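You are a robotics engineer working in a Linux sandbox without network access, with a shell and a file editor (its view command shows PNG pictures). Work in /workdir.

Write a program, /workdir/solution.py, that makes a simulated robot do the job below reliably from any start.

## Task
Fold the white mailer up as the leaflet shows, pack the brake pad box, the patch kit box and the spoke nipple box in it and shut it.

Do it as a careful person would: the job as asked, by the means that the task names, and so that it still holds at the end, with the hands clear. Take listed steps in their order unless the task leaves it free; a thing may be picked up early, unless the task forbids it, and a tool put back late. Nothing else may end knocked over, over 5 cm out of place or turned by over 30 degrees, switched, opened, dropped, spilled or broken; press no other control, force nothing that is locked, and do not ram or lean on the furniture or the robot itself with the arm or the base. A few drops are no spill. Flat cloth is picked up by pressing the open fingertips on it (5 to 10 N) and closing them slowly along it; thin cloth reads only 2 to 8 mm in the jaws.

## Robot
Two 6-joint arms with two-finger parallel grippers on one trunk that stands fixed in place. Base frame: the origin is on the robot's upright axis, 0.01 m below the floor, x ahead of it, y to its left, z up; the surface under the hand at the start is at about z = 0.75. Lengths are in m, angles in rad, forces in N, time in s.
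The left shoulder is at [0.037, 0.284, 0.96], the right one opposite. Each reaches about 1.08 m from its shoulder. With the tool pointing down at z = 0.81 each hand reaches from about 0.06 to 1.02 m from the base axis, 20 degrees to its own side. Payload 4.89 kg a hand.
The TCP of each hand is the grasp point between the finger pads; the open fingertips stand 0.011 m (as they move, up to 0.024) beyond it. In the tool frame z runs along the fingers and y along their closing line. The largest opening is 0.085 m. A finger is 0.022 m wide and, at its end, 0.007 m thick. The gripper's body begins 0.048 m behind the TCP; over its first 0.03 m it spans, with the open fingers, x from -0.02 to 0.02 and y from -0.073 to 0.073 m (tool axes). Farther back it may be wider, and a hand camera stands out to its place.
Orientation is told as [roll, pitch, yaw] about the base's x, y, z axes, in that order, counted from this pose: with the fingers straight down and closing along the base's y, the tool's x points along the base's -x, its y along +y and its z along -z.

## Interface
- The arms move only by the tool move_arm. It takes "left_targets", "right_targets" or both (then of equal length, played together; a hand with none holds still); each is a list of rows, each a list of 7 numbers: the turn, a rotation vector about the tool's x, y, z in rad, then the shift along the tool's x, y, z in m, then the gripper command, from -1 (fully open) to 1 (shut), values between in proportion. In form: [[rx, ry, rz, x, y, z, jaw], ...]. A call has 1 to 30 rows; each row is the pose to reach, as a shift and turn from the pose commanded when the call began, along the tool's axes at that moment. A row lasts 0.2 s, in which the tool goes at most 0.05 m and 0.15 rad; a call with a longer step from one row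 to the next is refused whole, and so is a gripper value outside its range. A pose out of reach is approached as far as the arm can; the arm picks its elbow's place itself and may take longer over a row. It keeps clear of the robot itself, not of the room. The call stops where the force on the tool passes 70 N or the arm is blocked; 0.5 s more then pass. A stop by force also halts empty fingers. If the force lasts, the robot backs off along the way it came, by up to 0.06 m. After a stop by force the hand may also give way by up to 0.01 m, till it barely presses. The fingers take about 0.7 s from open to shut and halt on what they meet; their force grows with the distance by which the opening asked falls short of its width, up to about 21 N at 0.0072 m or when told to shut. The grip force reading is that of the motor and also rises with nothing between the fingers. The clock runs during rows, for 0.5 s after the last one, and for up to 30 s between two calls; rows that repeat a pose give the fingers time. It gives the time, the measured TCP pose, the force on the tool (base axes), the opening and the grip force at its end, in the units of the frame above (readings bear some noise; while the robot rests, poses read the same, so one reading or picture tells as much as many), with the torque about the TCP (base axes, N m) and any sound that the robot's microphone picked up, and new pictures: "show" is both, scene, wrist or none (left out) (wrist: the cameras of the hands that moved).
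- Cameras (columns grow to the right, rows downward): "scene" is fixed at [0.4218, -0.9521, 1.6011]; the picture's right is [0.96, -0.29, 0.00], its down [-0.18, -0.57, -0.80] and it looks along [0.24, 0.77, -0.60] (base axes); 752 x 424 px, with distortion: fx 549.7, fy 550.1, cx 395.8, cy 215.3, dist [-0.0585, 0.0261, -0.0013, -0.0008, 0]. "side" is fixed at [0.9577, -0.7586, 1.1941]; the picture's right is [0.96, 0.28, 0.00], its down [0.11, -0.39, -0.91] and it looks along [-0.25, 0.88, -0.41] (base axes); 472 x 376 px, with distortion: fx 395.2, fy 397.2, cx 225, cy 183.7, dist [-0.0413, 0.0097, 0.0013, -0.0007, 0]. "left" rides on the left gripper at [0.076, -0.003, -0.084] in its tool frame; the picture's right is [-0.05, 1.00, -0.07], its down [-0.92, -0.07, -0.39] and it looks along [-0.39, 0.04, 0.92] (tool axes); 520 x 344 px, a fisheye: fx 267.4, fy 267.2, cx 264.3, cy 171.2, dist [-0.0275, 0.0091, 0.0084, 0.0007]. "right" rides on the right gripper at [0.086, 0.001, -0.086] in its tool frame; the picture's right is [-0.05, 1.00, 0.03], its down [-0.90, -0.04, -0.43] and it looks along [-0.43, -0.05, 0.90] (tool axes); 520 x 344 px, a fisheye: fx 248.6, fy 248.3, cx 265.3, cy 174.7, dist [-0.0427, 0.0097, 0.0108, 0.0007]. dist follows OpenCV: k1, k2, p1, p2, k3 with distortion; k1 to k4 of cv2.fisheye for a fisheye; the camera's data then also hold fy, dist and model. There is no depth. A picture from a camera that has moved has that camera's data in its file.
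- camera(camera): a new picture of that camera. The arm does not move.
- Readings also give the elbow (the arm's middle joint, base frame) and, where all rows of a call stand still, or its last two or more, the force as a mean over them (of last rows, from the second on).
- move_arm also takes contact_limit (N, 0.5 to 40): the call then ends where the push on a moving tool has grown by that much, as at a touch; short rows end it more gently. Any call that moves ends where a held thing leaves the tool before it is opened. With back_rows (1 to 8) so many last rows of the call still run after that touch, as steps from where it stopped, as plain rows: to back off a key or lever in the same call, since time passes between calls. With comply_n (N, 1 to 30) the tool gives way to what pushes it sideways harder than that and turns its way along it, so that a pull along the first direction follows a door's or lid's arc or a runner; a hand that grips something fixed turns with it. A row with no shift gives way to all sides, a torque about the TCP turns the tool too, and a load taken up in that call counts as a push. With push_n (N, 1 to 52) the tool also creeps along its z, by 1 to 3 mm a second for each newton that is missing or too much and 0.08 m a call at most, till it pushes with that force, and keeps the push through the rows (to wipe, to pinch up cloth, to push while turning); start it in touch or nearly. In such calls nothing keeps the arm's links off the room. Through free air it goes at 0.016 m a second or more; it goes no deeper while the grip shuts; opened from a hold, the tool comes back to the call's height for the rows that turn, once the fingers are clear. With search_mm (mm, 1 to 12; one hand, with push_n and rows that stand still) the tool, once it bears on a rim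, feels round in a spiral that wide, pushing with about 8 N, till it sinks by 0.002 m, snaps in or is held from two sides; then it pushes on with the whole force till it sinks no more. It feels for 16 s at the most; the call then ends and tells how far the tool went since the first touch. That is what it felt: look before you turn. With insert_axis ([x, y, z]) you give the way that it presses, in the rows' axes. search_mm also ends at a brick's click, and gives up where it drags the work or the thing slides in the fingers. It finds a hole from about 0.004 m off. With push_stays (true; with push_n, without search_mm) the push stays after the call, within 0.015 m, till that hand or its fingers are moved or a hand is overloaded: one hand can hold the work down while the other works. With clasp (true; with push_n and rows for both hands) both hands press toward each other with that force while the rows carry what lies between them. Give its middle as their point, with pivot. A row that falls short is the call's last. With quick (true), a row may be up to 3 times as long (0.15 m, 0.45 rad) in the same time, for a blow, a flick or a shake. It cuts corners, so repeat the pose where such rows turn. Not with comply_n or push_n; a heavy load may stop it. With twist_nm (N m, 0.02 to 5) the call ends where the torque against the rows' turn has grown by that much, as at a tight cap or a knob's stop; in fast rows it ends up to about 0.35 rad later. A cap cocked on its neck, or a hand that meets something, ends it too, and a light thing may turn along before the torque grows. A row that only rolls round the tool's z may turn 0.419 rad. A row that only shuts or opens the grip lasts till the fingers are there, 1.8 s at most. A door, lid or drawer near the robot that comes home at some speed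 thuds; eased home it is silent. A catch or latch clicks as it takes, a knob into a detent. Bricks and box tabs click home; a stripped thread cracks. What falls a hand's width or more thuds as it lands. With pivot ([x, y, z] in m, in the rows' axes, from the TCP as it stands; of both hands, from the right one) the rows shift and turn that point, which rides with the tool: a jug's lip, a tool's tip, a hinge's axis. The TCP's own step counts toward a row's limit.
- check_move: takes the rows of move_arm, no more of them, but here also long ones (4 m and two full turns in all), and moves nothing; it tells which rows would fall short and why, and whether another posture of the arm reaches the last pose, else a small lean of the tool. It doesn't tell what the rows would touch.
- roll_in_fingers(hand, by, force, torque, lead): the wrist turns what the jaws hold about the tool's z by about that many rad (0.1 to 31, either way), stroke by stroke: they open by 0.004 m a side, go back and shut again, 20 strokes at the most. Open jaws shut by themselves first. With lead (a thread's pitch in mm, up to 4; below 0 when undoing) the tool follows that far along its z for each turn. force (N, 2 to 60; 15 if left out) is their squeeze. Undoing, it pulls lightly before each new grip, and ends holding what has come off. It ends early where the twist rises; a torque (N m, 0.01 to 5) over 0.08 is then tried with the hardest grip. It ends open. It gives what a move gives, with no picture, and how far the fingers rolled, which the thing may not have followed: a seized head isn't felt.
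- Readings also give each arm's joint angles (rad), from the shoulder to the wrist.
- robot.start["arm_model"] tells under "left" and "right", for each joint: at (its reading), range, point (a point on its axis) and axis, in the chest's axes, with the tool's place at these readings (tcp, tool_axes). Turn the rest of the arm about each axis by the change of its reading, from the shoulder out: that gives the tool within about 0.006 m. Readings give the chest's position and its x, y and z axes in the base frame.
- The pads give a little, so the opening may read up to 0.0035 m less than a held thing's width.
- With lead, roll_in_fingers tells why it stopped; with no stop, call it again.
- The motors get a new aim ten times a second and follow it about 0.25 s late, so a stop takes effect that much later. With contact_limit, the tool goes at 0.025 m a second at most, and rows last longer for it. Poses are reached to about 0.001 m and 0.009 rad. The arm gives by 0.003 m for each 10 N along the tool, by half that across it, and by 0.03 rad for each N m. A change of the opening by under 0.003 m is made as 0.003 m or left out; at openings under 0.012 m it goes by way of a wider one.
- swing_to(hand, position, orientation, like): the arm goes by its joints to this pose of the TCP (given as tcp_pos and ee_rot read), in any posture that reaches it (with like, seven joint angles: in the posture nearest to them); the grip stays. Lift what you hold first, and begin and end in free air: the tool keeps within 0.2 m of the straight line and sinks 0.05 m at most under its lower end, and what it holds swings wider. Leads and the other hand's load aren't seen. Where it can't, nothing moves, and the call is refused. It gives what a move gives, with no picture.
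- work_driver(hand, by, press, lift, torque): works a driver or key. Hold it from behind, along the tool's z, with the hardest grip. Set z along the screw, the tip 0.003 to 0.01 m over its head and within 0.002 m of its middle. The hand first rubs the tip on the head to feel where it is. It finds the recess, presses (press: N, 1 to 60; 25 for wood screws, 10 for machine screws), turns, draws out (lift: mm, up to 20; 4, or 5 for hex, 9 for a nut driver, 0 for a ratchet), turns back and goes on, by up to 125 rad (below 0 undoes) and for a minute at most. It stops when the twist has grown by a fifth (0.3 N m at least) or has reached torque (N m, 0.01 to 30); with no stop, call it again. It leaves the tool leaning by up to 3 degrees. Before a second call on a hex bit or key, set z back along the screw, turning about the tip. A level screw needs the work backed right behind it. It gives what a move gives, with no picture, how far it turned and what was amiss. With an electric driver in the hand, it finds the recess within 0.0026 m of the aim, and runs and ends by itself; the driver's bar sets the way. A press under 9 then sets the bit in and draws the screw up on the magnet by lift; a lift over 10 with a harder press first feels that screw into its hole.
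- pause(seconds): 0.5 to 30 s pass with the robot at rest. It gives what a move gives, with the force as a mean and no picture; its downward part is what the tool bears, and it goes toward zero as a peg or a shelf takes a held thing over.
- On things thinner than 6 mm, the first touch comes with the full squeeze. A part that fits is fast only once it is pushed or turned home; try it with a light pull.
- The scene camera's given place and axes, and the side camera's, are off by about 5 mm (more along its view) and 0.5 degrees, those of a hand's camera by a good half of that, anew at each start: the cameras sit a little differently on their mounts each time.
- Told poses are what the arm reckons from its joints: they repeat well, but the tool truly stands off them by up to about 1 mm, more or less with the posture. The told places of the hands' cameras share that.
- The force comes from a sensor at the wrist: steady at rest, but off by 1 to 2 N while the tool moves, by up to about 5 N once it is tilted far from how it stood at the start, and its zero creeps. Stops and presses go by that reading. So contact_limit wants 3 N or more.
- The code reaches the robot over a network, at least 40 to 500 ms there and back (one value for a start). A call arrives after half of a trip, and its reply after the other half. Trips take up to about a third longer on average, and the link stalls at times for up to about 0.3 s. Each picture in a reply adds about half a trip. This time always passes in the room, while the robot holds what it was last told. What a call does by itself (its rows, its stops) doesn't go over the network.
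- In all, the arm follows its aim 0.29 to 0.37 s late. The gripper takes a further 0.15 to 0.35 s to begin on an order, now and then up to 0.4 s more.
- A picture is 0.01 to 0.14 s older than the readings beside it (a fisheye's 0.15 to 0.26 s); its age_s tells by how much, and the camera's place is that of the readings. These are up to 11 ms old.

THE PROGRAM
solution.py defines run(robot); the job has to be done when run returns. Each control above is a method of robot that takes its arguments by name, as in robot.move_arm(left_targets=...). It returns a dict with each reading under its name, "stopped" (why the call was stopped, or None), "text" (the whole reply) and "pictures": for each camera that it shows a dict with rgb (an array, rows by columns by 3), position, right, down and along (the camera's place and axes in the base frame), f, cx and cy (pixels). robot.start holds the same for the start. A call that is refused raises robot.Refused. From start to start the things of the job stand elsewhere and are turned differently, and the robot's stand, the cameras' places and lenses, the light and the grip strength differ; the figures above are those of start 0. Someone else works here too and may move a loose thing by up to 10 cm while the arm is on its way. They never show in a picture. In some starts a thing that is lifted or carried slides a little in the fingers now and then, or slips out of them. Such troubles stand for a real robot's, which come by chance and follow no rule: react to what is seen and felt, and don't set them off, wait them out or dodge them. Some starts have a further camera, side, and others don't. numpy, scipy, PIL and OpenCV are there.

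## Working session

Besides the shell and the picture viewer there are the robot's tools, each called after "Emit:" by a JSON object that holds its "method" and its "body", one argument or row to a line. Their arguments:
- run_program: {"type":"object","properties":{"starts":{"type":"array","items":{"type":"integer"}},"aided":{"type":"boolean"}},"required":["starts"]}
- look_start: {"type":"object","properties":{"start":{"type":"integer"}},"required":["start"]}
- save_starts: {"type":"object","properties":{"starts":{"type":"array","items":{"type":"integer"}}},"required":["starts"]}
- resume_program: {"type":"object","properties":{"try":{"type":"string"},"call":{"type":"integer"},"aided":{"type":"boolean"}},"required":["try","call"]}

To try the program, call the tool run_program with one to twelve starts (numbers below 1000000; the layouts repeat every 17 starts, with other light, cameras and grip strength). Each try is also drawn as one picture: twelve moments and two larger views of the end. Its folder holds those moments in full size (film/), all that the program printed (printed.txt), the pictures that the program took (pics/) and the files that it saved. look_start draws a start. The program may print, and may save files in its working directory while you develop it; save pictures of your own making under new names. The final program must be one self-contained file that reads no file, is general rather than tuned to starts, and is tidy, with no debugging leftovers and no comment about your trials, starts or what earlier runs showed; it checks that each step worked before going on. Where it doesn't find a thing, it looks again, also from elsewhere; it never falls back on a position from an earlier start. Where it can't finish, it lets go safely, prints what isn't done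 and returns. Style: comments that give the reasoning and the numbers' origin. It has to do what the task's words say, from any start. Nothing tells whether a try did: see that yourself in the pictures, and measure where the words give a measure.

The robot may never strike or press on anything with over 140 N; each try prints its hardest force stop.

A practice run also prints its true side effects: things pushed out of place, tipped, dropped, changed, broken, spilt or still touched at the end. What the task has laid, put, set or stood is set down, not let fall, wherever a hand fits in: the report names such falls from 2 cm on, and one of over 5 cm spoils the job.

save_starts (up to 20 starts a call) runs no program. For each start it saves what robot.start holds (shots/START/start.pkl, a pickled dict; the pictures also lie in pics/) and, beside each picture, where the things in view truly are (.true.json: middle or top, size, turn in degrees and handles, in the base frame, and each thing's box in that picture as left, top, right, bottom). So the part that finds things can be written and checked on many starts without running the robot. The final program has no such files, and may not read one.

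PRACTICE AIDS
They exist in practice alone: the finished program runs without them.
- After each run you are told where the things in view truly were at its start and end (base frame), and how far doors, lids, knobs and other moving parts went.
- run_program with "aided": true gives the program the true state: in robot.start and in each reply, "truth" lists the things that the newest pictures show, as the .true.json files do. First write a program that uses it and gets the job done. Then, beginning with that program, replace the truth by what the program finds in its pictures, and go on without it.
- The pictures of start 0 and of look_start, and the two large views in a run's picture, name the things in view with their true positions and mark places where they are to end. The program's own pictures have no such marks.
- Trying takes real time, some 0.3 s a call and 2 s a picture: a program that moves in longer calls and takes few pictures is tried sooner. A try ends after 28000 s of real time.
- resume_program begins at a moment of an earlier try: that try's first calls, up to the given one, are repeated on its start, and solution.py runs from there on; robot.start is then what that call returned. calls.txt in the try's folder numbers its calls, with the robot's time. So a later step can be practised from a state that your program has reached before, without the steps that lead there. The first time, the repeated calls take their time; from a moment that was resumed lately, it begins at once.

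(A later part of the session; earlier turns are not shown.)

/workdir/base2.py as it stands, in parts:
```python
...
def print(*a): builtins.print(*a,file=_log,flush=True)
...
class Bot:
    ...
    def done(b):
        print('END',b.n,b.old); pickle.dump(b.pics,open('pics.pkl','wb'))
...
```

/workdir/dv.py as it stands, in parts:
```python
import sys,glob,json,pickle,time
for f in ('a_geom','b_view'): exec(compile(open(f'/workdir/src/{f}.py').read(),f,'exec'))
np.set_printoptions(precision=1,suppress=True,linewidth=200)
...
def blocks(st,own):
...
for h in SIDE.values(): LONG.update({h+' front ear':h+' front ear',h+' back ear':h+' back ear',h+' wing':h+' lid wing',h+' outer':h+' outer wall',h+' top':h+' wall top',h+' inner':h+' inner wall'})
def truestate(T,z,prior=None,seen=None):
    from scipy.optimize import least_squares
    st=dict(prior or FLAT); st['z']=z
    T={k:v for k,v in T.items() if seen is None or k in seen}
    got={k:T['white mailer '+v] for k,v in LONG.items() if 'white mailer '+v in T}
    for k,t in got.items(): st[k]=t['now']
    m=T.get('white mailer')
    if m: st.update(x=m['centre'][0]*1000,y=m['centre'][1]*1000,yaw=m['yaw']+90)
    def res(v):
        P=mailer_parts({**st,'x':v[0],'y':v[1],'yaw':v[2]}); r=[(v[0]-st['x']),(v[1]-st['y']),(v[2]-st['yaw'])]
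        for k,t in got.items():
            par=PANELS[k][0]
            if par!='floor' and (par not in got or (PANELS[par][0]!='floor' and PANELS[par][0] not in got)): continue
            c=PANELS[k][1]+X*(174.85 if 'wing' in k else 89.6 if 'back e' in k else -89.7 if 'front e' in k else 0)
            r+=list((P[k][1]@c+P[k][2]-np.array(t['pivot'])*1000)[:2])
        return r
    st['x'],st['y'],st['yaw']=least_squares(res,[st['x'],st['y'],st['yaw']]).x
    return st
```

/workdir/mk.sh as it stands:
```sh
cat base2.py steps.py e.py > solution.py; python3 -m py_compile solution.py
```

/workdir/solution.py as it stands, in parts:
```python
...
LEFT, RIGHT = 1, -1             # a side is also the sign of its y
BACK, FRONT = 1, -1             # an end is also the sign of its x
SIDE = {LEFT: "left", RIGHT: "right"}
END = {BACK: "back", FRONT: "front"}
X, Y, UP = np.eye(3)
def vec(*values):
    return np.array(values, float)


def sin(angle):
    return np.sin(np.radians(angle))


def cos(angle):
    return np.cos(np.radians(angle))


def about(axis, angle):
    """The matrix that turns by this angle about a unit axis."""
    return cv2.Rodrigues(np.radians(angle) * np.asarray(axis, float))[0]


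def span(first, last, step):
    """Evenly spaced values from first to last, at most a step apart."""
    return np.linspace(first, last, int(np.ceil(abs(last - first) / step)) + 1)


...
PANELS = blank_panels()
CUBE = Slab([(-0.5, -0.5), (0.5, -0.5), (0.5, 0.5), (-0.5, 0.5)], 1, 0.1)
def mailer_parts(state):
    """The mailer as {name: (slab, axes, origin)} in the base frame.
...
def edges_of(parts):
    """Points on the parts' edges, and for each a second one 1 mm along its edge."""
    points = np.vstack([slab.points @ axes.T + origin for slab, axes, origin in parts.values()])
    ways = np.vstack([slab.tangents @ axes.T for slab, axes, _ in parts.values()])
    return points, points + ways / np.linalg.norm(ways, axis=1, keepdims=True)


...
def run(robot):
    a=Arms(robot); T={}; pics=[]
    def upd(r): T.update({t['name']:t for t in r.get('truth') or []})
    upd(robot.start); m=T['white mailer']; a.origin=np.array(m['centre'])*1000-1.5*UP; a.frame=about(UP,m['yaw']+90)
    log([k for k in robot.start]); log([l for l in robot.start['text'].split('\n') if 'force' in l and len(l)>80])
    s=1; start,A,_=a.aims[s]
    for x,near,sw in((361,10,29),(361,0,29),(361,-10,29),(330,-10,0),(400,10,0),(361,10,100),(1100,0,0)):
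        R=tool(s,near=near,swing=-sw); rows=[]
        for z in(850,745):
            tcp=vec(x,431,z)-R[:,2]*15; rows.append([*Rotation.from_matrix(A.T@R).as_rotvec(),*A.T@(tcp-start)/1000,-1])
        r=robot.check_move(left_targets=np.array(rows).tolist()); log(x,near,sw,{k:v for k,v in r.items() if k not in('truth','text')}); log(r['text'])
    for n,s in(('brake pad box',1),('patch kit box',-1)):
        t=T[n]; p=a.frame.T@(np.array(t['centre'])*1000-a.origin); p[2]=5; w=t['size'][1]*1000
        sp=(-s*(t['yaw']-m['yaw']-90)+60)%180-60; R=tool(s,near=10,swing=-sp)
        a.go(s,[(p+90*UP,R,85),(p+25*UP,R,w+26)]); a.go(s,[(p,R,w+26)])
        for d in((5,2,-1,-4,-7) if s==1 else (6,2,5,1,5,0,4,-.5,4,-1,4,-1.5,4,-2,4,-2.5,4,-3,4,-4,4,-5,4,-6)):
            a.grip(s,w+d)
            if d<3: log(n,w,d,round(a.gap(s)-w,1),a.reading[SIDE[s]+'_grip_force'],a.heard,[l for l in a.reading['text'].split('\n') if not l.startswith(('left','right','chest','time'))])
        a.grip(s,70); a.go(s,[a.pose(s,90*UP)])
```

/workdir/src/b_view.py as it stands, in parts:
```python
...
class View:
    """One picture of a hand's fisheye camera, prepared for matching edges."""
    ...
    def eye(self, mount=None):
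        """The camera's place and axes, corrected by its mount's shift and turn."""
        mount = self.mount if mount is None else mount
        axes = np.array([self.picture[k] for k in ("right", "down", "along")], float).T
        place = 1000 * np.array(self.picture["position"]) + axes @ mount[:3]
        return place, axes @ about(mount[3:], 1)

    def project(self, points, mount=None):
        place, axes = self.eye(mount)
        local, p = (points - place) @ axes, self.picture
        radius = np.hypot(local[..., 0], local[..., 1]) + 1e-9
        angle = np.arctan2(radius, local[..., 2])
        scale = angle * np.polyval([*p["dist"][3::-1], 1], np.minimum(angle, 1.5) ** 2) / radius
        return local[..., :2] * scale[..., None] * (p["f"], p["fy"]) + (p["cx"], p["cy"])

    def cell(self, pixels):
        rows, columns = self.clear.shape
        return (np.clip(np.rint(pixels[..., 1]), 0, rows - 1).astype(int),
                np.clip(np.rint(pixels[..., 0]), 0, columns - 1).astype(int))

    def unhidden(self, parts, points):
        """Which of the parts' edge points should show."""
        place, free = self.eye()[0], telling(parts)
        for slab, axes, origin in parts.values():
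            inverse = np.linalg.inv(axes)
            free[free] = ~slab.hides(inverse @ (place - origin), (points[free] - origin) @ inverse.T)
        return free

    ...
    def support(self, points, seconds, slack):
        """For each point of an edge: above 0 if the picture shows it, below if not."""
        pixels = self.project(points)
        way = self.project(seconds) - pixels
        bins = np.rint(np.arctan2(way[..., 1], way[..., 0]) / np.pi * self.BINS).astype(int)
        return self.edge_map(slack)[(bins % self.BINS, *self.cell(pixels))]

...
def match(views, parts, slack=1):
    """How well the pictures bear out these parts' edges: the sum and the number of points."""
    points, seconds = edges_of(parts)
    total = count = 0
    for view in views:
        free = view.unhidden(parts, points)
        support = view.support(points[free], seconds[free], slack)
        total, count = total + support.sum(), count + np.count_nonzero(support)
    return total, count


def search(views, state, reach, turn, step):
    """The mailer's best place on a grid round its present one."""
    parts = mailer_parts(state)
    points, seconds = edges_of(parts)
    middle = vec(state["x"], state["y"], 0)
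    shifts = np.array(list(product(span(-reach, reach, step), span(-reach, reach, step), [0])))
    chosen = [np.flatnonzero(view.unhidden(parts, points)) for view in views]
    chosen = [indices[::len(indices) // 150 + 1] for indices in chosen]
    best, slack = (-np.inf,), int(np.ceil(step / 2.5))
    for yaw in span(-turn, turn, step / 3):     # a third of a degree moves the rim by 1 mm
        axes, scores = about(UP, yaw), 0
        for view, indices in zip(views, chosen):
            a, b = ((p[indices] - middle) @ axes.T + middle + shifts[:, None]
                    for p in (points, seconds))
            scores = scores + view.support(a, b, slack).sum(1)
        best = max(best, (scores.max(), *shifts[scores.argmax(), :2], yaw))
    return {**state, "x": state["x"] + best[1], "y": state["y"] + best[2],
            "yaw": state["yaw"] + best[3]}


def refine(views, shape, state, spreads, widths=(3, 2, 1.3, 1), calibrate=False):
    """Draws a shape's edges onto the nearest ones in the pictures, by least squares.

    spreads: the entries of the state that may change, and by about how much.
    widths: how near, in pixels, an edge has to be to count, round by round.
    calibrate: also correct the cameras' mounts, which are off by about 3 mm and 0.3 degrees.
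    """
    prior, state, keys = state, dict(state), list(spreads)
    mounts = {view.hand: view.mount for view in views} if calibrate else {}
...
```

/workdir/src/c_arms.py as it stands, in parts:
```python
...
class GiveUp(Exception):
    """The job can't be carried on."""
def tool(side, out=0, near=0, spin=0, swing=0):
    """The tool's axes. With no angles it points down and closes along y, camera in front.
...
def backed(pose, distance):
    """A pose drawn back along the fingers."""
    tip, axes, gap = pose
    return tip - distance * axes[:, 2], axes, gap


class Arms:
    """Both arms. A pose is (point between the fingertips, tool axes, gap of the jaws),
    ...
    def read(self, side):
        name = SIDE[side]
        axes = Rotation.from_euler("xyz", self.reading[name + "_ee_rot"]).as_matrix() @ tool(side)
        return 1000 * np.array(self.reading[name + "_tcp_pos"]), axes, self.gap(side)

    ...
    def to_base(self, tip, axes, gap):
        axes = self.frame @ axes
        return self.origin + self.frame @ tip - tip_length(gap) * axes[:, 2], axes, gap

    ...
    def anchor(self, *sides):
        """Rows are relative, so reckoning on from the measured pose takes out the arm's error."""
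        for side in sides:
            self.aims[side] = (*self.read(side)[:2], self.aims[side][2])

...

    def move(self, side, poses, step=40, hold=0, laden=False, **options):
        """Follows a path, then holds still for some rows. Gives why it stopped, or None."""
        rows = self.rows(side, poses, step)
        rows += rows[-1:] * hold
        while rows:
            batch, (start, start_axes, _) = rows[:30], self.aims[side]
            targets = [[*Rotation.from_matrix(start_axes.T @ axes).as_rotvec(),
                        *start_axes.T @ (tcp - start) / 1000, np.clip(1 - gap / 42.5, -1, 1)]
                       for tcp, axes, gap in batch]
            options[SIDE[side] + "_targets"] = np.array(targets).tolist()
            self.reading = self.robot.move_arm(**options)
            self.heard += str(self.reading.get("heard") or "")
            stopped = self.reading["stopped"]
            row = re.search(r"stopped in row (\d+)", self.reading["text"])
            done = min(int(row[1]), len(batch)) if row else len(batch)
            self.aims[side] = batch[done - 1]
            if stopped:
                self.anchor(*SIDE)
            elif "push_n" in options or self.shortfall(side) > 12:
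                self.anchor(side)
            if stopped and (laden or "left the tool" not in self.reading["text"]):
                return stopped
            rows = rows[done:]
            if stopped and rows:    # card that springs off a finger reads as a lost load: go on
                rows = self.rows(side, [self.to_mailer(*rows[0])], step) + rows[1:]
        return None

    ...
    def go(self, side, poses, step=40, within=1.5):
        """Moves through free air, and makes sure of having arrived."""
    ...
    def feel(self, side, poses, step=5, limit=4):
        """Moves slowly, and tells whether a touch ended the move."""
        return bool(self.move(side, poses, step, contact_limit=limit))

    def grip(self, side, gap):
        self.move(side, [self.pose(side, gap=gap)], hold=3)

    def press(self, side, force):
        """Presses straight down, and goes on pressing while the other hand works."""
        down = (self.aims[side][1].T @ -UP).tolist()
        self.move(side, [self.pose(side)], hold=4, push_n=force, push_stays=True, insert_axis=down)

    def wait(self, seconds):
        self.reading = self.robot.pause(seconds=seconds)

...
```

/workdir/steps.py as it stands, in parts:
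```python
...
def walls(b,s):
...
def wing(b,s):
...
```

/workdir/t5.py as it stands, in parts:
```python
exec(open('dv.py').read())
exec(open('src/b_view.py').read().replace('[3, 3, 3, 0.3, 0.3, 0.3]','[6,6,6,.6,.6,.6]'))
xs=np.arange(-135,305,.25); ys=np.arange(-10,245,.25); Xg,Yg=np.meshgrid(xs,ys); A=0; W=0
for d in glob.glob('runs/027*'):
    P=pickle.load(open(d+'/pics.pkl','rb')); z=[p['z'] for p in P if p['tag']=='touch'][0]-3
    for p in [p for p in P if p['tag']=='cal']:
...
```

```bash
cd /workdir/src && python3 - <<'E'
s=open('b_view.py').read()
a=s.index('def search('); b=s.index('def refine(')
s=s[:a]+'''def search(views, shape, state, reach, step, turns, bonus=None):
    """A shape's best place on a grid round its present one, for the given turns about z."""
    shifts = np.array(list(product(span(-reach, reach, step), span(-reach, reach, step), [0])))
    best, slack = (-np.inf,), int(np.ceil(step / 2.5))
    for yaw in state["yaw"] + turns:
        parts = shape({**state, "yaw": yaw})
        points, seconds = edges_of(parts)
        scores = 0
        for view in views:
            chosen = np.flatnonzero(view.unhidden(parts, points))[::len(points) // 400 + 1]
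            scores += view.support(points[chosen] + shifts[:, None],
                                   seconds[chosen] + shifts[:, None], slack).sum(1)
            if bonus:
                scores += bonus(parts, shifts)
        best = max(best, (scores.max(), *shifts[scores.argmax(), :2], yaw))
    return {**state, "x": state["x"] + best[1], "y": state["y"] + best[2], "yaw": best[3]}


'''+s[b:]
s=s.replace('''    def cell(self, pixels):''','''    def ground(self, pixel, height):
        """Where a pixel's ray meets a level plane, and how many mm a pixel spans there."""
        p, (place, axes) = self.picture, self.eye()
        way = (np.asarray(pixel) - (p["cx"], p["cy"])) / (p["f"], p["fy"])
        angle = radius = np.hypot(*way) + 1e-9
        for _ in range(5):
            angle = radius / np.polyval([*p["dist"][3::-1], 1], angle ** 2)
        ray = axes @ vec(*way * np.sin(angle) / radius, np.cos(angle))
        distance = (height - place[2]) / min(ray[2], -0.01)
        return place + distance * ray, distance / p["f"]

    def cell(self, pixels):''')
s+='''def quality(views, parts):
    """The mean support of the edges in view: about 0.5 for a true fit, under 0.2 for a false one."""
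    total, count = match(views, parts)
    return total / (count + 10)


def track_mailer(views, state, ranges):
    """The mailer's state from its expected one, or None if it isn't seen.

    ranges: the folds that were just worked, each with the least and greatest angle to try.
    """
    spreads = {name: 6 if name in ranges else 2 for name in PANELS if name != "floor"}
    spreads.update(x=6, y=6, yaw=3)
    fits = []
    # First where it should be; then as far off as someone may have moved it.
    for reach, step, turn in ((12, 3, 4), (120, 6, 36)):
        fit = search(views, mailer_parts, state, reach, step, span(-turn, turn, step / 3))
        for _, (name, ends) in product(range(2), ranges.items()):
            fit = max(({**fit, name: angle} for angle in span(*ends, 3)),
                      key=lambda trial: match(views, mailer_parts(trial), 2)[0])
        fit = refine(views, mailer_parts, fit, spreads)
        fits.append((quality(views, mailer_parts(fit)), fit))
        if fits[-1][0] > 0.33:
            break
    grade, fit = max(fits, key=lambda pair: pair[0])
    return fit if grade > 0.22 else None


# For each carton: its hue in degrees, the least saturation, and its usual length and width.
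CARTONS = {"brake pad box": (3, 0.45, 82, 41),
           "patch kit box": (135, 0.25, 70, 42),
           "spoke nipple box": (220, 0.25, 55, 40)}


def carton_parts(state):
    """A carton lying flat, as its coloured part and the part under its white stripe."""
    axes = about(UP, state["yaw"]) * (state["length"], state["width"], state["height"])
    middle = vec(state["x"], state["y"], state["z"] + state["height"] / 2)
    return {"colour": (CUBE, axes * (1, 0.66, 1), middle - 0.17 * axes[:, 1]),
            "stripe": (CUBE, axes * (1, 0.34, 1), middle + 0.33 * axes[:, 1])}


def find_carton(view, white, name, level):
    """A carton's state, or None. white: the card's colour; level(point): the height it lies at."""
    hue, least, length, width = CARTONS[name]
    smooth = cv2.GaussianBlur(view.rgb, (0, 0), 1)
    hsv = cv2.cvtColor((smooth / white).astype(np.float32), cv2.COLOR_RGB2HSV)
    off_hue = np.abs((hsv[..., 0] - hue + 180) % 360 - 180)
    # Red has wood and the orange shirt for neighbours, so its band of hues is narrow.
    coloured = ((off_hue < (16 if hue < 30 else 35)) & (hsv[..., 1] > least)
                & (smooth.max(2) > 20) & view.clear)
    top = np.array(list(product(span(-0.4, 0.4, 0.2), (-0.3, 0, 0.3), [0.5])))

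    def painted(parts, shifts):
        """How much more of the colour lies where it belongs than on the stripe, 0 to 1."""
        colour, stripe = (coloured[view.cell(view.project(top @ axes.T + origin + shifts[:, None]))]
                          for _, axes, origin in parts.values())
        return colour.mean(1) - stripe.mean(1)

    blobs = cv2.morphologyEx(coloured.astype(np.uint8), cv2.MORPH_CLOSE, np.ones((5, 5), np.uint8))
    _, _, stats, centres = cv2.connectedComponentsWithStats(blobs)
    fits = [(0.4, None)]
    for blob in 1 + np.argsort(-stats[1:, cv2.CC_STAT_AREA])[:4]:
        point, scale = view.ground(centres[blob], level(None) + 16)
        if not (scale < 3 and 200 < stats[blob, cv2.CC_STAT_AREA] * scale ** 2 < 6000):
            continue
        fit = dict(x=point[0], y=point[1], z=level(point), yaw=0, length=length, width=width, height=16)
        fit = search([view], carton_parts, fit, 27, 3, np.arange(0, 360, 6),
                     lambda parts, shifts: 40 * painted(parts, shifts))
        fit = refine([view], carton_parts, fit, dict(x=5, y=5, yaw=5, length=5, width=2.5, height=1))
        parts = carton_parts(fit)
        fits.append((quality([view], parts) + 0.3 * painted(parts, np.zeros((1, 3)))[0], fit))
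    return max(fits, key=lambda pair: pair[0])[1]


'''
open('b_view.py','w').write(s)
s=open('c_arms.py').read()
a=s.index('            batch, (start'); b=s.index('            self.heard +=')
s=s[:a]+'''            batch = rows[:30]
            self.reading = self.robot.move_arm(**self.targets(side, batch), **options)
'''+s[b:]
s=s.replace('''    def move(self, side''','''    def targets(self, side, rows):
        """Rows as the robot takes them: turns and shifts from the pose last asked for."""
        start, start_axes, _ = self.aims[side]
        table = [[*Rotation.from_matrix(start_axes.T @ axes).as_rotvec(),
                  *start_axes.T @ (tcp - start) / 1000, np.clip(1 - gap / 42.5, -1, 1)]
                 for tcp, axes, gap in rows]
        return {SIDE[side] + "_targets": np.array(table).tolist()}

    def reaches(self, side, poses):
        rows = [self.to_base(*pose) for pose in poses]
        return "fall short" not in self.robot.check_move(**self.targets(side, rows))["text"]

    def move(self, side''')
open('c_arms.py','w').write(s)
E
cat > d_job.py <<'E'
# ---------------------------------------------------------------- the job

def insist(what, act, done, tries=3):
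    """Acts until the check is met. act is told which try it is, counted from 0."""
    for attempt in range(tries):
        if done():
            return
        act(attempt)
    if not done():
        raise GiveUp(what + " didn't work")


class Bench:
    """What is known of the things on the table, and the moves that all steps share."""

    def __init__(self, robot):
        self.robot, self.arms = robot, Arms(robot)
        self.mounts = {s: np.zeros(6) for s in SIDE}
        self.whites = {}
        # The middle of the region in which the flat blank is looked for.
        self.mailer = {**dict.fromkeys(PANELS, 0.0), "x": 550, "y": 0, "z": 742, "yaw": 0}
        self.cartons = {}

    def view(self, side):
        picture = self.robot.camera(camera=SIDE[side])["pictures"][SIDE[side]]
        return View(picture, side, self.mounts[side], self.arms.blocks(side))

    def adopt(self, state):
        self.mailer = state
        # The soft pads first bear on a surface 0.8 mm below where the pictures put it.
        self.arms.origin = vec(state["x"], state["y"], state["z"] - 0.8)
        self.arms.frame = about(UP, state["yaw"])

    def on(self, panel, point, angle=None):
        """Where a point of the flat blank is now, or would be with its panel at this angle."""
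        state = {**self.mailer, "x": 0, "y": 0, "z": 0, "yaw": 0}
        if angle is not None:
            state[panel] = angle
        _, axes, origin = mailer_parts(state)[panel]
        return origin + axes @ point

    def park(self, s):
        """Out of the other hand's way, with the whole mailer in view."""
        self.arms.go(s, [(vec(-40, s * 200, 190), tool(s, out=25, spin=60), 85)], within=40)

    def look(self, s, expected=None):
        """Measures the mailer from the hand's parking place.

        expected: {panel: (least, likely, greatest angle)} for the folds just worked.
        """
        expected = expected or {}
        state = {**self.mailer, **{name: angles[1] for name, angles in expected.items()}}
        ranges = {name: angles[::2] for name, angles in expected.items()}
        self.park(s)
        views = [self.view(s)]
        fit = track_mailer(views, state, ranges)
        if fit is None:
            self.arms.go(s, [(vec(-40, s * 150, 260), tool(s, out=10, spin=30), 85)], within=40)
            fit = track_mailer(views + [self.view(s)], state, ranges)
            self.park(s)
        if fit is None:
            raise GiveUp("the mailer can't be made out")
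        self.adopt(fit)

    def find_blank(self):
        """Finds the flat blank, and uses it as a chart to calibrate both hand cameras."""
        for x in (None, 400, 550):
            if x:
                self.adopt({**self.mailer, "x": 550, "y": 0, "yaw": 0})
                for s in SIDE:
                    self.mounts[s][:] = 0
                    self.arms.go(s, [(vec(x - 550, s * 170, 330), tool(s), 85)], within=40)
            views = [self.view(s) for s in SIDE]
            state = search(views, mailer_parts, self.mailer, 260, 10, span(-60, 60, 3.3))
            if self.calibrate(views, state) and self.calibrate(self.circle(), self.mailer):
                return
        raise GiveUp("the mailer can't be found")

    def circle(self):
        """Views from ways far apart, which tell a camera's error from the blank's place."""
        views = []
        for s in SIDE:
            self.park(s)
        for s in SIDE:
            for y, spin in ((50, 110), (20, -45)):
                self.arms.go(s, [(vec(20, s * y, 140), tool(s, spin=spin), 85)], within=40)
                views.append(self.view(s))
            self.park(s)
            views.append(self.view(s))
        return views

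    def calibrate(self, views, state):
        """Fits the blank and the cameras' mounts together; tells whether all views agree."""
        state = refine(views, mailer_parts, state, dict(x=20, y=20, z=15, yaw=5),
                       widths=(6, 4, 2.5, 1.5, 1, 1), calibrate=True)
        parts = mailer_parts(state)
        results = [match([view], parts) for view in views]
        if quality(views, parts) < 0.3 or any(total < 0.25 * count - 10 for total, count in results):
            return False
        self.adopt(state)
        spots = np.array(list(product(span(-40, 200, 20), span(-70, 70, 20), [3])))
        for view in views:
            cells = view.cell(view.project(spots @ self.arms.frame.T + self.arms.origin))
            self.whites[view.hand] = np.median(view.rgb[cells], axis=0) + 1
        return True

    def handy(self, poses, first):
        """The side whose arm reaches all of poses(side), the first one by preference."""
        return next((s for s in (first, -first) if self.arms.reaches(s, poses(s))), first)

    def pin(self, s, pose, force):
        """Holds the mailer down with the fingertips, from a pose just over it."""
        self.arms.go(s, [(pose[0] + 60 * UP, *pose[1:])], within=5)
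        self.arms.go(s, [pose], step=20, within=5)
        self.arms.press(s, force)

    def hold_front(self, s):
        """Pinches the front wall, leaning outward to leave the room over the box free."""
        tip, axes = vec(-57, s * 22, 38), tool(s, out=35, spin=90)
        self.arms.go(s, [backed((tip, axes, 40), 90)], within=5)
        self.arms.go(s, [(tip, axes, 40)])
        self.arms.grip(s, 0)
        self.arms.move(s, [(tip + vec(0.7, 0, -2), axes, 0)], hold=1)    # 5 N onto the table

    def let_go(self, s, gap=None):
        if gap:
            self.arms.grip(s, gap)
        lifted = self.arms.pose(s, 12 * UP)
        self.arms.go(s, [lifted, backed(lifted, 45)], step=20, within=40)


class Folder(Bench):
    """Steps 2 to 5 of the leaflet: walls, ears, side walls and their rolled inner walls.

    A crease keeps a bit over half of the angle that it was bent by, so each fold that has to
    stand by itself is bent far past square.
    """

    def lift_edge(self, s, crease, out, radius, pad, push, force, shrink):
        """Raises a flat panel, under which no finger fits, by friction on its cut edge.

        A pad pushes the edge toward the crease and follows the edge's arc up to square.
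        crease: a point of it; out: from there to the edge; push: the way the pad pushes;
        pad: (touching point from the tip, tool axes, gap); shrink: what the panel bows by.
        """
        arms, (offset, axes, gap) = self.arms, pad
        start = crease + radius * out - offset - 5 * push
        arms.go(s, [(start + 70 * UP, axes, gap), (start + 22 * UP, axes, gap)])
        zero = arms.force(s)
        # The fingertip has to ride on the table, or it slips over the 3 mm edge.
        if arms.feel(s, [(start - 1.5 * UP, axes, gap)], step=3, limit=3):
            if arms.tip(s)[2] > 8:
                return arms.go(s, [arms.pose(s, 70 * UP)], within=40)
            for _ in range(4):
                load = (arms.force(s) - zero)[2]
                if load > 1.5:
                    break
                arms.move(s, [arms.pose(s, 0.35 * (load - 3) * UP)], hold=2)
        arms.move(s, [arms.pose(s, 6 * push)], step=3, hold=2)
        for _ in range(6):
            felt = arms.force(s) - zero
            missing = force + felt @ push + 0.4 * max(felt[2], 0)    # less the table's friction
            if missing < 1:
                break
            arms.move(s, [arms.pose(s, min(3, 0.3 + missing / 2.5) * push)], hold=2)
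        centre, give = arms.pose(s)[0] - radius * out, 0.4 * force   # arms give 0.4 mm per N

        def arc(angle):
            way = out * cos(angle) + UP * sin(angle)
            return centre + (radius - shrink * min(1, angle / 30)) * way + give * (out - way), axes, gap

        arms.move(s, [arc(a) for a in (1, 2, 4, 8, *span(12, 90, 5))], step=9, hold=2)
        arms.move(s, [arc(a) for a in span(85, 50, 7)])              # ease it back
        away = 15 * (out * cos(50) + UP * sin(50))
        arms.go(s, [arms.pose(s, away), arms.pose(s, away + 35 * UP)], step=15, within=40)

    @staticmethod
    def wing_pad(s):
        """The far pad of the open jaws, set square to the rear edge of the lid's wing."""
        axes = about(UP, s * 10) @ tool(s, near=-2.5, spin=90)
        return 42.5 * s * axes[:, 1], axes, 85

    def lift_back(self, s):
        """The back wall comes up with the lid, which is lifted by its wing."""
        self.pin(-s, (vec(-20, s * 25, 9), tool(-s, out=30, spin=90), 0), 30)
        self.lift_edge(s, vec(56.3, s * 103, 0), X, 162.5, self.wing_pad(s),
                       vec(-cos(19), -s * sin(19), 0), 5.5, -0.5)
        self.let_go(-s)
        self.look(s, {"back": (0, 35, 50), "lid": (-10, 1, 25)})

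    def lift_front(self, s):
        self.pin(-s, (vec(10, s * 30, 9), tool(-s, out=30, spin=90), 0), 30)
        self.arms.go(s, [(vec(-130, s * 70, 190), tool(s), 0)], within=40)
        self.lift_edge(s, vec(-56.3, s * 30, 0), -X, 64.7, (11 * X, tool(s), 0), X, 11, 0.5)
        self.let_go(-s)
        self.look(s, {"front": (0, 43, 60)})

    def overbend_back(self, s):
        """Bends the back wall forward to 155 degrees, with the upright lid as a connecting rod."""
        arms, axes = self.arms, tool(s, spin=90)

        def behind(angle):      # the far pad behind the wing's rear edge, 163 mm from the floor
            edge = vec(56.3 + 163 * cos(angle) + 1.5 * sin(angle), s * 110, 163 * sin(angle))
            return edge - vec(42.5, 0, 13.5 + 1.5 * cos(angle)), axes, 85

        def rod(wall, lid=90, gap=0):
            tip = vec(56.3 + 65.1 * cos(wall) + 70 * cos(lid), s * 110,
                      1.5 + 65.1 * sin(wall) + 70 * sin(lid))
            return tip, tool(s, near=lid - 90, spin=90), gap

        first = self.mailer["back"] + 0.6 * self.mailer["lid"] - 7
        arms.go(s, [backed(behind(first), 110), behind(first)], within=3)
        arms.move(s, [behind(a) for a in span(first, 90, 5)])
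        arms.move(s, [arms.pose(s, -12 * UP), (rod(90)[0] - 8 * X, axes, 22)], step=6, hold=1)
        arms.move(s, [rod(90)], step=3, hold=3)
        arms.move(s, [rod(a) for a in (*span(95, 135, 5), *span(137, 155, 2))])
        arms.wait(12)           # the crease creeps while it is held
        # The lid was bent backward meanwhile: a nod forward leaves it leaning just off the box.
        arms.move(s, [rod(a) for a in span(150, 90, 7)] + [rod(90, 100)], hold=2)
        arms.move(s, [rod(90, 85)] + [rod(90, 85, gap) for gap in span(0, 60, 8)], hold=2)
        arms.go(s, [arms.pose(s, 50 * UP), arms.pose(s, vec(-60, s * 50, 55))], within=40)
        self.look(s, {"back": (60, 86, 100), "lid": (-30, -7, 15)})

    def overbend_front(self, s):
        """Pushes the front wall over until its ears meet the side walls, and holds it there."""
        def behind(angle):      # the side of the shut fingers on the wall's outside, near its top
            point = self.on("front", vec(-108, s * 45, -1.5), angle) - 11 * X
            return point + (angle < 90) * 13 * vec(-cos(angle), 0, sin(angle) - 1), tool(s), 0

        first = max(self.mailer["front"] - 18, 18)
        start = (behind(first)[0] - 3 * X, tool(s), 0)
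        self.arms.go(s, [backed(start, 90), start], within=3)
        self.arms.move(s, [behind(a) for a in (*span(first, 135, 7.5), *span(138, 150, 3))])
        self.arms.wait(15)
        self.arms.go(s, [behind(a) for a in span(140, 60, 10)] + [backed(behind(60), 70)], within=40)
        self.look(s, {"front": (40, 85, 100)})

    def raise_walls(self):
        def rear_poses(s):
            offset, axes, gap = self.wing_pad(s)
            return [(vec(228, s * 105, z) - offset, axes, gap) for z in (70, 0)]

        m = self.mailer
        s = self.handy(rear_poses, LEFT if m["y"] + 175 * sin(m["yaw"]) > 0 else RIGHT)
        insist("lifting the back wall", lambda _: self.lift_back(s), lambda: self.mailer["back"] > 18)
        insist("lifting the front wall", lambda _: self.lift_front(s), lambda: self.mailer["front"] > 25)
        # The holder moves out to a side wall, for the two walls now sweep over the floor.
        self.pin(-s, (vec(0, -s * 190, 7), tool(-s, out=15, spin=90), 85), 25)
        insist("raising the back wall", lambda _: self.overbend_back(s), lambda: self.mailer["back"] > 76)
        insist("raising the front wall", lambda _: self.overbend_front(s), lambda: self.mailer["front"] > 72)
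        self.let_go(-s)
        self.park(-s)

    def fold_ear(self, s, end, attempt):
        """Sweeps an ear inward with the side of the shut fingers, 38 mm from its crease."""
        name = f"{SIDE[s]} {END[end]} ear"

        def behind(angle):
            tip = self.on(name, vec(74.3 if end == BACK else -91.3, s * 128, -12.5), angle) - 1.5 * UP
            # Under the lid's wing the hand leans out, and swings round to the front as it goes.
            share = np.clip((angle - 25) / 125, 0, 1)
            return tip, tool(s, 40 - 20 * share, 0, 90, 90 * share) if end == BACK else tool(s), 0

        if end == BACK:
            start = (behind(0)[0] + 25 * X, *behind(0)[1:])
            self.arms.go(s, [backed(start, 130), start], within=3)
        else:
            self.arms.go(s, [backed(behind(-20), 70), behind(-20)], within=3)
        self.arms.move(s, [behind(a) for a in span(-10, 160 + 4 * attempt, 10)], hold=10)
        self.arms.move(s, [behind(a) for a in span(150, 60, 10)])
        self.arms.go(s, [backed(behind(60), 85)], within=40)
        self.look(s, {**self.leaning(), name: (0, 87, 110)})

    def leaning(self):
        """How the back wall and the lid may stand after a push."""
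        return {"back": (62, self.mailer["back"], 95), "lid": (-25, self.mailer["lid"], 20)}

    def fold_ears(self, s):
        for end in END:
            name = f"{SIDE[s]} {END[end]} ear"
            insist("folding the " + name, lambda attempt: self.fold_ear(s, end, attempt),
                   lambda: self.mailer[name] > 74)

    def side_angles(self, s, outer, top, inner):
        return {f"{SIDE[s]} outer": outer, f"{SIDE[s]} top": top, f"{SIDE[s]} inner": inner}

    def lift_side(self, s):
        def lift(_):
            self.lift_edge(s, vec(0, s * 93.4, 0), s * Y, 134.4, (-11 * s * Y, tool(s, spin=90), 0),
                           -s * Y, 5, 1.5)
            self.look(s, self.side_angles(s, (0, 36, 57), (0, 7, 30), (0, 1, 9)))

        insist(f"lifting the {SIDE[s]} wall", lift, lambda: self.mailer[f"{SIDE[s]} outer"] > 20)

    def erect_back(self, s):
        """Pushes the back wall upright by the lid's wing: a leaning wall lifts its ears, and
        the side walls can't roll over them."""
        def behind(x, z):
            return vec(x - 42.5, s * 110, z), tool(s, spin=90), 85

        def push(attempt):
            clear = self.on("lid", vec(215, 0, 0))[0] + 22
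            self.arms.go(s, [behind(clear, 200), behind(clear, 140)], within=5)
            self.arms.move(s, [behind(48 - 5 * attempt, 140)], step=10, hold=5 + 20 * attempt)
            self.arms.move(s, [behind(95, 140)], step=5)
            self.arms.go(s, [behind(95, 200)], within=40)
            self.mailer["back"] = 85
            self.look(s, self.leaning())

        insist("setting the back wall upright", push, lambda: self.mailer["back"] > 83.5)

    def roll_side(self, s):
        """Stands a side wall up and rolls its inner wall over the ears, between open jaws."""
        arms, gap = self.arms, 52

        def inner_finger_at(y, z):      # its back pushes the wall's outer face
            return vec(-3, s * (y + 7 + gap / 2), z), tool(s), gap

        def raising(angle):
            return inner_finger_at(94.9 + 138 * cos(angle), 134 * sin(angle) - 13.5)

        def tipping(angle):             # 47 mm up the inner wall; two creases share the bend
            return inner_finger_at(93.4 - 6.9 * sin(angle / 2) - 47 * sin(angle) + 1.5 * cos(angle),
                                   66.4 + 6.9 * cos(angle / 2) + 47 * cos(angle) + 1.5 * sin(angle))

        first = self.mailer[f"{SIDE[s]} outer"] - 6
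        arms.go(s, [backed(raising(first), 110), raising(first)], within=3)
        arms.move(s, [raising(a) for a in span(first, 90, 5)])
        arms.move(s, [tipping(a) for a in span(0, 90, 7.5)])
        # The jaws sink astride the wall, the outer finger beside it, and close on the way.
        sinking = [(vec(-3, s * (94.5 - 0.4 * g), z), tool(s), g)
                   for z, g in ((60, 52), (35, 50), (25, 46), (18, 38), (15, 30))]
        if not arms.feel(s, sinking, step=4, limit=18):
            arms.move(s, [(vec(-3, s * (95 - g / 2), 19.5 - 0.15 * g), tool(s), g)
                          for g in span(28, 10, 1.5)], hold=2)
            arms.grip(s, 0)
        rolled = arms.gap(s) < 13
        arms.grip(s, 30 if rolled else gap)
        arms.go(s, [arms.pose(s, 70 * UP)], within=5)
        return rolled

    def seat_side(self, s):
        """Presses on the wall's top until the tabs click into the floor's slots."""
        arms = self.arms
        arms.go(s, [(vec(-3, s * 87, 80), tool(s), 0)] * 4)
        arms.move(s, [(vec(-3, s * 87, 59), tool(s), 0)], step=2, hold=3)   # about 17 N
        arms.go(s, [arms.pose(s, 50 * UP)], within=40)

    def latched(self, s):
        outer, top, inner = (self.mailer[name] for name in self.side_angles(s, 0, 0, 0))
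        return outer > 85 and top + inner > 165

    def close_side(self, s):
        def roll(_):
            self.erect_back(s)
            self.arms.heard = ""
            if self.roll_side(s):
                self.seat_side(s)
            if "click" in self.arms.heard:
                angles = self.side_angles(s, (75, 90, 93), (87, 90, 93), (87, 90, 93))
            else:
                angles = self.side_angles(s, (30, 52, 93), (0, 40, 93), (0, 55, 99))
            self.look(s, {**angles, **self.leaning()})

        insist(f"rolling the {SIDE[s]} wall in", roll, lambda: self.latched(s))

    def fold_tray(self):
        """While one hand works on its own side, the other one holds the front wall."""
        self.raise_walls()
        for s, steps in ((LEFT, [self.fold_ears]), (RIGHT, [self.fold_ears, self.lift_side]),
                         (LEFT, [self.lift_side, self.close_side]), (RIGHT, [self.close_side])):
            self.hold_front(-s)
            self.look(s, {"front": (84, 90, 96), **self.leaning()})
            for step in steps:
                step(s)
            self.let_go(-s, 35)
            self.look(-s, {"front": (70, 88, 96), **self.leaning()})


class Packer(Bench):
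    """Sets the cartons side by side on the floor, lengthwise from front to back."""

    def local(self, carton):
        """A carton's x, y and turn in the mailer's frame; the turn between -90 and 90."""
        x, y, _ = self.arms.frame.T @ (vec(carton["x"], carton["y"], 0) - self.arms.origin)
        return x, y, (carton["yaw"] - self.mailer["yaw"] + 90) % 180 - 90

    def level(self, point):
        """The height of what a carton at this point lies on: the mailer's floor or the table."""
        inside = point is not None and self.inside(dict(x=point[0], y=point[1], yaw=0))
        return self.mailer["z"] + 3 * inside

    def inside(self, carton):
        x, y, _ = self.local(carton)
        return abs(x) < 56 and abs(y) < 90

    def spot(self, s, names):
        """Looks for cartons from where the hand is; tells whether all of them were seen."""
        view = self.view(s)
        found = {name: find_carton(view, self.whites[s], name, self.level) for name in names}
        self.cartons.update({name: carton for name, carton in found.items() if carton})
        return all(found.values())

    def survey(self, names):
        """Looks over the table from one place after another until these cartons are found."""
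        for name in names:
            self.cartons.pop(name, None)
        for (x, y), s in product(((20, 290), (-20, 40), (150, 290), (-90, 290), (20, 420)), SIDE):
            missing = [name for name in names if name not in self.cartons]
            if not missing:
                return
            # Beside the mailer the places go by the base's axes, however the mailer is turned.
            frame = self.arms.frame.T if y > 100 else np.eye(3)
            pose = frame @ vec(x, s * y, 260), frame @ tool(s), 85
            if self.arms.reaches(s, [pose]):
                self.arms.go(s, [self.arms.pose(s, 70 * UP), pose], within=40)
                self.spot(s, missing)
                self.arms.go(s, [(vec(-40, s * 200, 260), *pose[1:])], within=40)
                self.park(s)
        missing = [name for name in names if name not in self.cartons]
        if missing:
            raise GiveUp("can't find the " + " or the ".join(missing))

    def grasp_pose(self, s, carton):
        """A pose astride the carton's width that the arm reaches, or None.

        The wrist leans 8 degrees toward the camera, which later keeps it off the open lid.
        """
        x, y, turn = self.local(carton)
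        tip = vec(x, y, 5 + carton["z"] - self.mailer["z"])
        swing = (s * turn + 120) % 180 - 120        # camera to the front or to the outside
        for near, extra in ((8, 0), (0, 0), (8, -180 * np.sign(swing))):
            pose = tip, tool(s, near=near, swing=swing + extra), carton["width"] + 14
            if self.arms.reaches(s, [(tip + 90 * UP, *pose[1:]), pose]):
                return pose
        return None

    def squeeze(self, s, width):
        """Closes on a carton with 3 to 6 N, since these cartons may cave in from 10 N on.

        That takes steps finer than the jaws make, so each goes by way of a wider opening.
        """
        gap = width + 2
        while gap > width - 5:
            self.arms.move(s, [self.arms.pose(s, gap=gap + 4.5)] * 3 + [self.arms.pose(s, gap=gap)], hold=2)
            force = self.arms.reading[SIDE[s] + "_grip_force"]
            if force >= 3:
                return True
            gap -= 0.35 if force > 0.6 else 0.7
        return False

    def pick(self, s, name):
        """Takes hold of a carton, looking again from close by since it may have been moved."""
        arms = self.arms
        for height in (95, 28):
            pose = self.grasp_pose(s, self.cartons[name])
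            if pose is None or (height < 50 and np.linalg.norm((pose[0] - arms.tip(s))[:2]) > 20):
                return False
            arms.go(s, [(pose[0] + height * UP, *pose[1:])], within=height / 20)
            if not self.spot(s, [name]):
                del self.cartons[name]
                return False
        pose = self.grasp_pose(s, self.cartons[name])
        if pose is None or np.linalg.norm((pose[0] - arms.tip(s))[:2]) > 6 or arms.feel(s, [pose]):
            return False
        return self.squeeze(s, self.cartons[name]["width"])

    def place(self, s, y):
        """Carries the held carton in over the side wall and sets it down by touch."""
        arms = self.arms
        tip, axes, gap = arms.pose(s)
        square = tool(s, near=np.degrees(np.arccos(min(1, -axes[2, 2]))))
        path = [(tip + 10 * UP, axes, gap)]
        if abs(tip[0]) > 56 or abs(tip[1]) > 90:
            path = [(tip + 30 * UP, axes, gap)]
            if tip[0] > 0:                          # round the lid's wing
                path += [(vec(tip[0], s * max(s * tip[1], 255), 35), axes, gap),
                         (vec(0, s * 255, 35), square, gap)]
            path += [(vec(0, s * 160, 90), square, gap), (vec(2, y, 90), square, gap)]
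        if not arms.move(s, path, step=25, hold=1, laden=True):
            arms.anchor(s)
            arms.move(s, [(vec(2, y, 16), square, gap), (vec(2, y, 6.5), square, gap)],
                      step=5, laden=True, contact_limit=3.5)

    def release(self, s):
        """Opens the jaws just enough to come free, and rises to see what lies below."""
        arms = self.arms
        arms.grip(s, min(arms.pose(s)[2] + 5, 85))
        rise = max(98 - arms.pose(s)[0][2], 0) * UP
        arms.go(s, [arms.pose(s, 0.2 * rise), arms.pose(s, rise), arms.pose(s, rise, 85)], step=15, within=5)

    def push_aside(self, s, carton, y):
        """Slides a carton along the floor: open jaws are too wide to set it near a wall."""
        x, now, _ = self.local(carton)
        way = np.sign(y - now)

        def finger(middle, z):
            return vec(np.clip(x, -8, 6), middle - way * (carton["width"] / 2 + 7), z), tool(s, near=8), 0

        self.arms.go(s, [finger(now - 5 * way, 98), finger(now - 5 * way, 28)])
        if not self.arms.feel(s, [finger(now - 5 * way, 8)]):
            self.arms.feel(s, [finger(y, 8)], step=4, limit=6)
        back = self.arms.pose(s, -4 * way * Y)
        self.arms.go(s, [back, (back[0] + 90 * UP, back[1], 0), (back[0] + 90 * UP, back[1], 85)], within=5)

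    def stow(self, name, y):
        """Brings one carton to its place on the floor, whatever happens to it on the way."""
        s = None
        for _ in range(9):
            if name not in self.cartons:
                if s:
                    self.park(s)
                self.survey([name])
            carton = self.cartons[name]
            x, now, turn = self.local(carton)
            if s is None or (not self.inside(carton) and s * now < 0):
                if s:
                    self.park(s)
                s = LEFT if now > 0 else RIGHT
            straight = self.inside(carton) and abs(turn) < 12 and x - carton["length"] / 2 > -49
            if straight and abs(now - y) < (2.5 if y else 9):
                return self.look(s)
            if straight and y and np.sign(y - now) == np.sign(y):
                self.push_aside(s, carton, y)
            else:
                if self.pick(s, name):
                    self.place(s, np.clip(y, -16, 16))
                self.release(s)
            if not self.spot(s, [name]):
                self.cartons.pop(name, None)
        raise GiveUp(f"packing the {name} didn't work")

    def pack(self):
        left, right, middle = CARTONS
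        self.survey(list(CARTONS))
        # The outer two leave room for the last carton and a finger on either side of it.
        room = self.cartons[middle]["width"] / 2 + 10
        self.stow(left, room + self.cartons[left]["width"] / 2)
        self.stow(right, -room - self.cartons[right]["width"] / 2)
        self.stow(middle, 0)


class Shutter(Bench):
    """Steps 6 and 7 of the leaflet: wings and flap bent, lid shut with the flap inside."""

    @staticmethod
    def on_lid(opening, point):
        """A point given from the lid's hinge, x out of its top and z along it, with the lid
        open by this angle."""
        return vec(56.8, 0, 66.6) + about(Y, opening - 90) @ point

    def opening(self):
        return 180 - self.mailer["back"] - self.mailer["lid"]

    def flap_grip(self, s, opening, angle, gap=0):
        tip = self.on_lid(opening, vec(0, s * 25, 109.5) + about(Y, -angle) @ (15 * UP))
        return tip, about(Y, opening - 90 - angle) @ tool(s, out=30, spin=90), gap

    def bend_flap(self, s):
        """Bends the flap by 120 degrees only: its spring against the front wall is all that
        keeps the lid shut. The lid tips back meanwhile to keep the wrist off the table."""
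        arms, opening = self.arms, self.opening()
        start = self.flap_grip(s, opening, self.mailer["flap"], 40)
        arms.go(s, [arms.pose(s, 90 * UP), backed(start, 75)], within=5)
        arms.go(s, [start])
        arms.grip(s, 0)
        arms.move(s, [self.flap_grip(s, opening + (128 - opening) * a / 120, a)
                      for a in span(self.mailer["flap"], 120, 7)], hold=3)
        arms.move(s, [self.flap_grip(s, 128 - 38 * k, 120 - 54 * k) for k in span(0, 1, 0.12)])
        arms.grip(s, 30)
        arms.go(s, [backed(arms.pose(s), 65)], within=40)
        self.look(s, {"lid": (-30, -8, 10), "flap": (0, 63, 90)})

    def bend_wing(self, s, attempt):
        """Turns a wing inward by its tip, then folds it onto the lid between the jaws."""
        arms, name = self.arms, SIDE[s] + " wing"
        lid = about(Y, self.opening() - 90)
        crease = self.on_lid(self.opening(), vec(0, s * 82.1, 48))
        out, inward, axes, gap = s * Y, -lid[:, 0], lid @ tool(s, out=62, spin=90), 42

        def way(angle):
            return out * cos(angle) + inward * sin(angle)

        def pinching(angle, gap=0):
            return crease + 15 * way(angle), about(np.cross(out, inward), angle) @ axes, gap

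        def pushing(angle):             # the back of the front finger on the wing's outside
            return crease + 42 * way(angle) - 1.5 * way(angle + 90) - (gap / 2 + 7) * inward + 5 * out, axes, gap

        def astride(depth, gap):        # the rear finger stays on the lid's outside
            return crease - depth * out + (gap / 2 - 3) * inward, axes, gap

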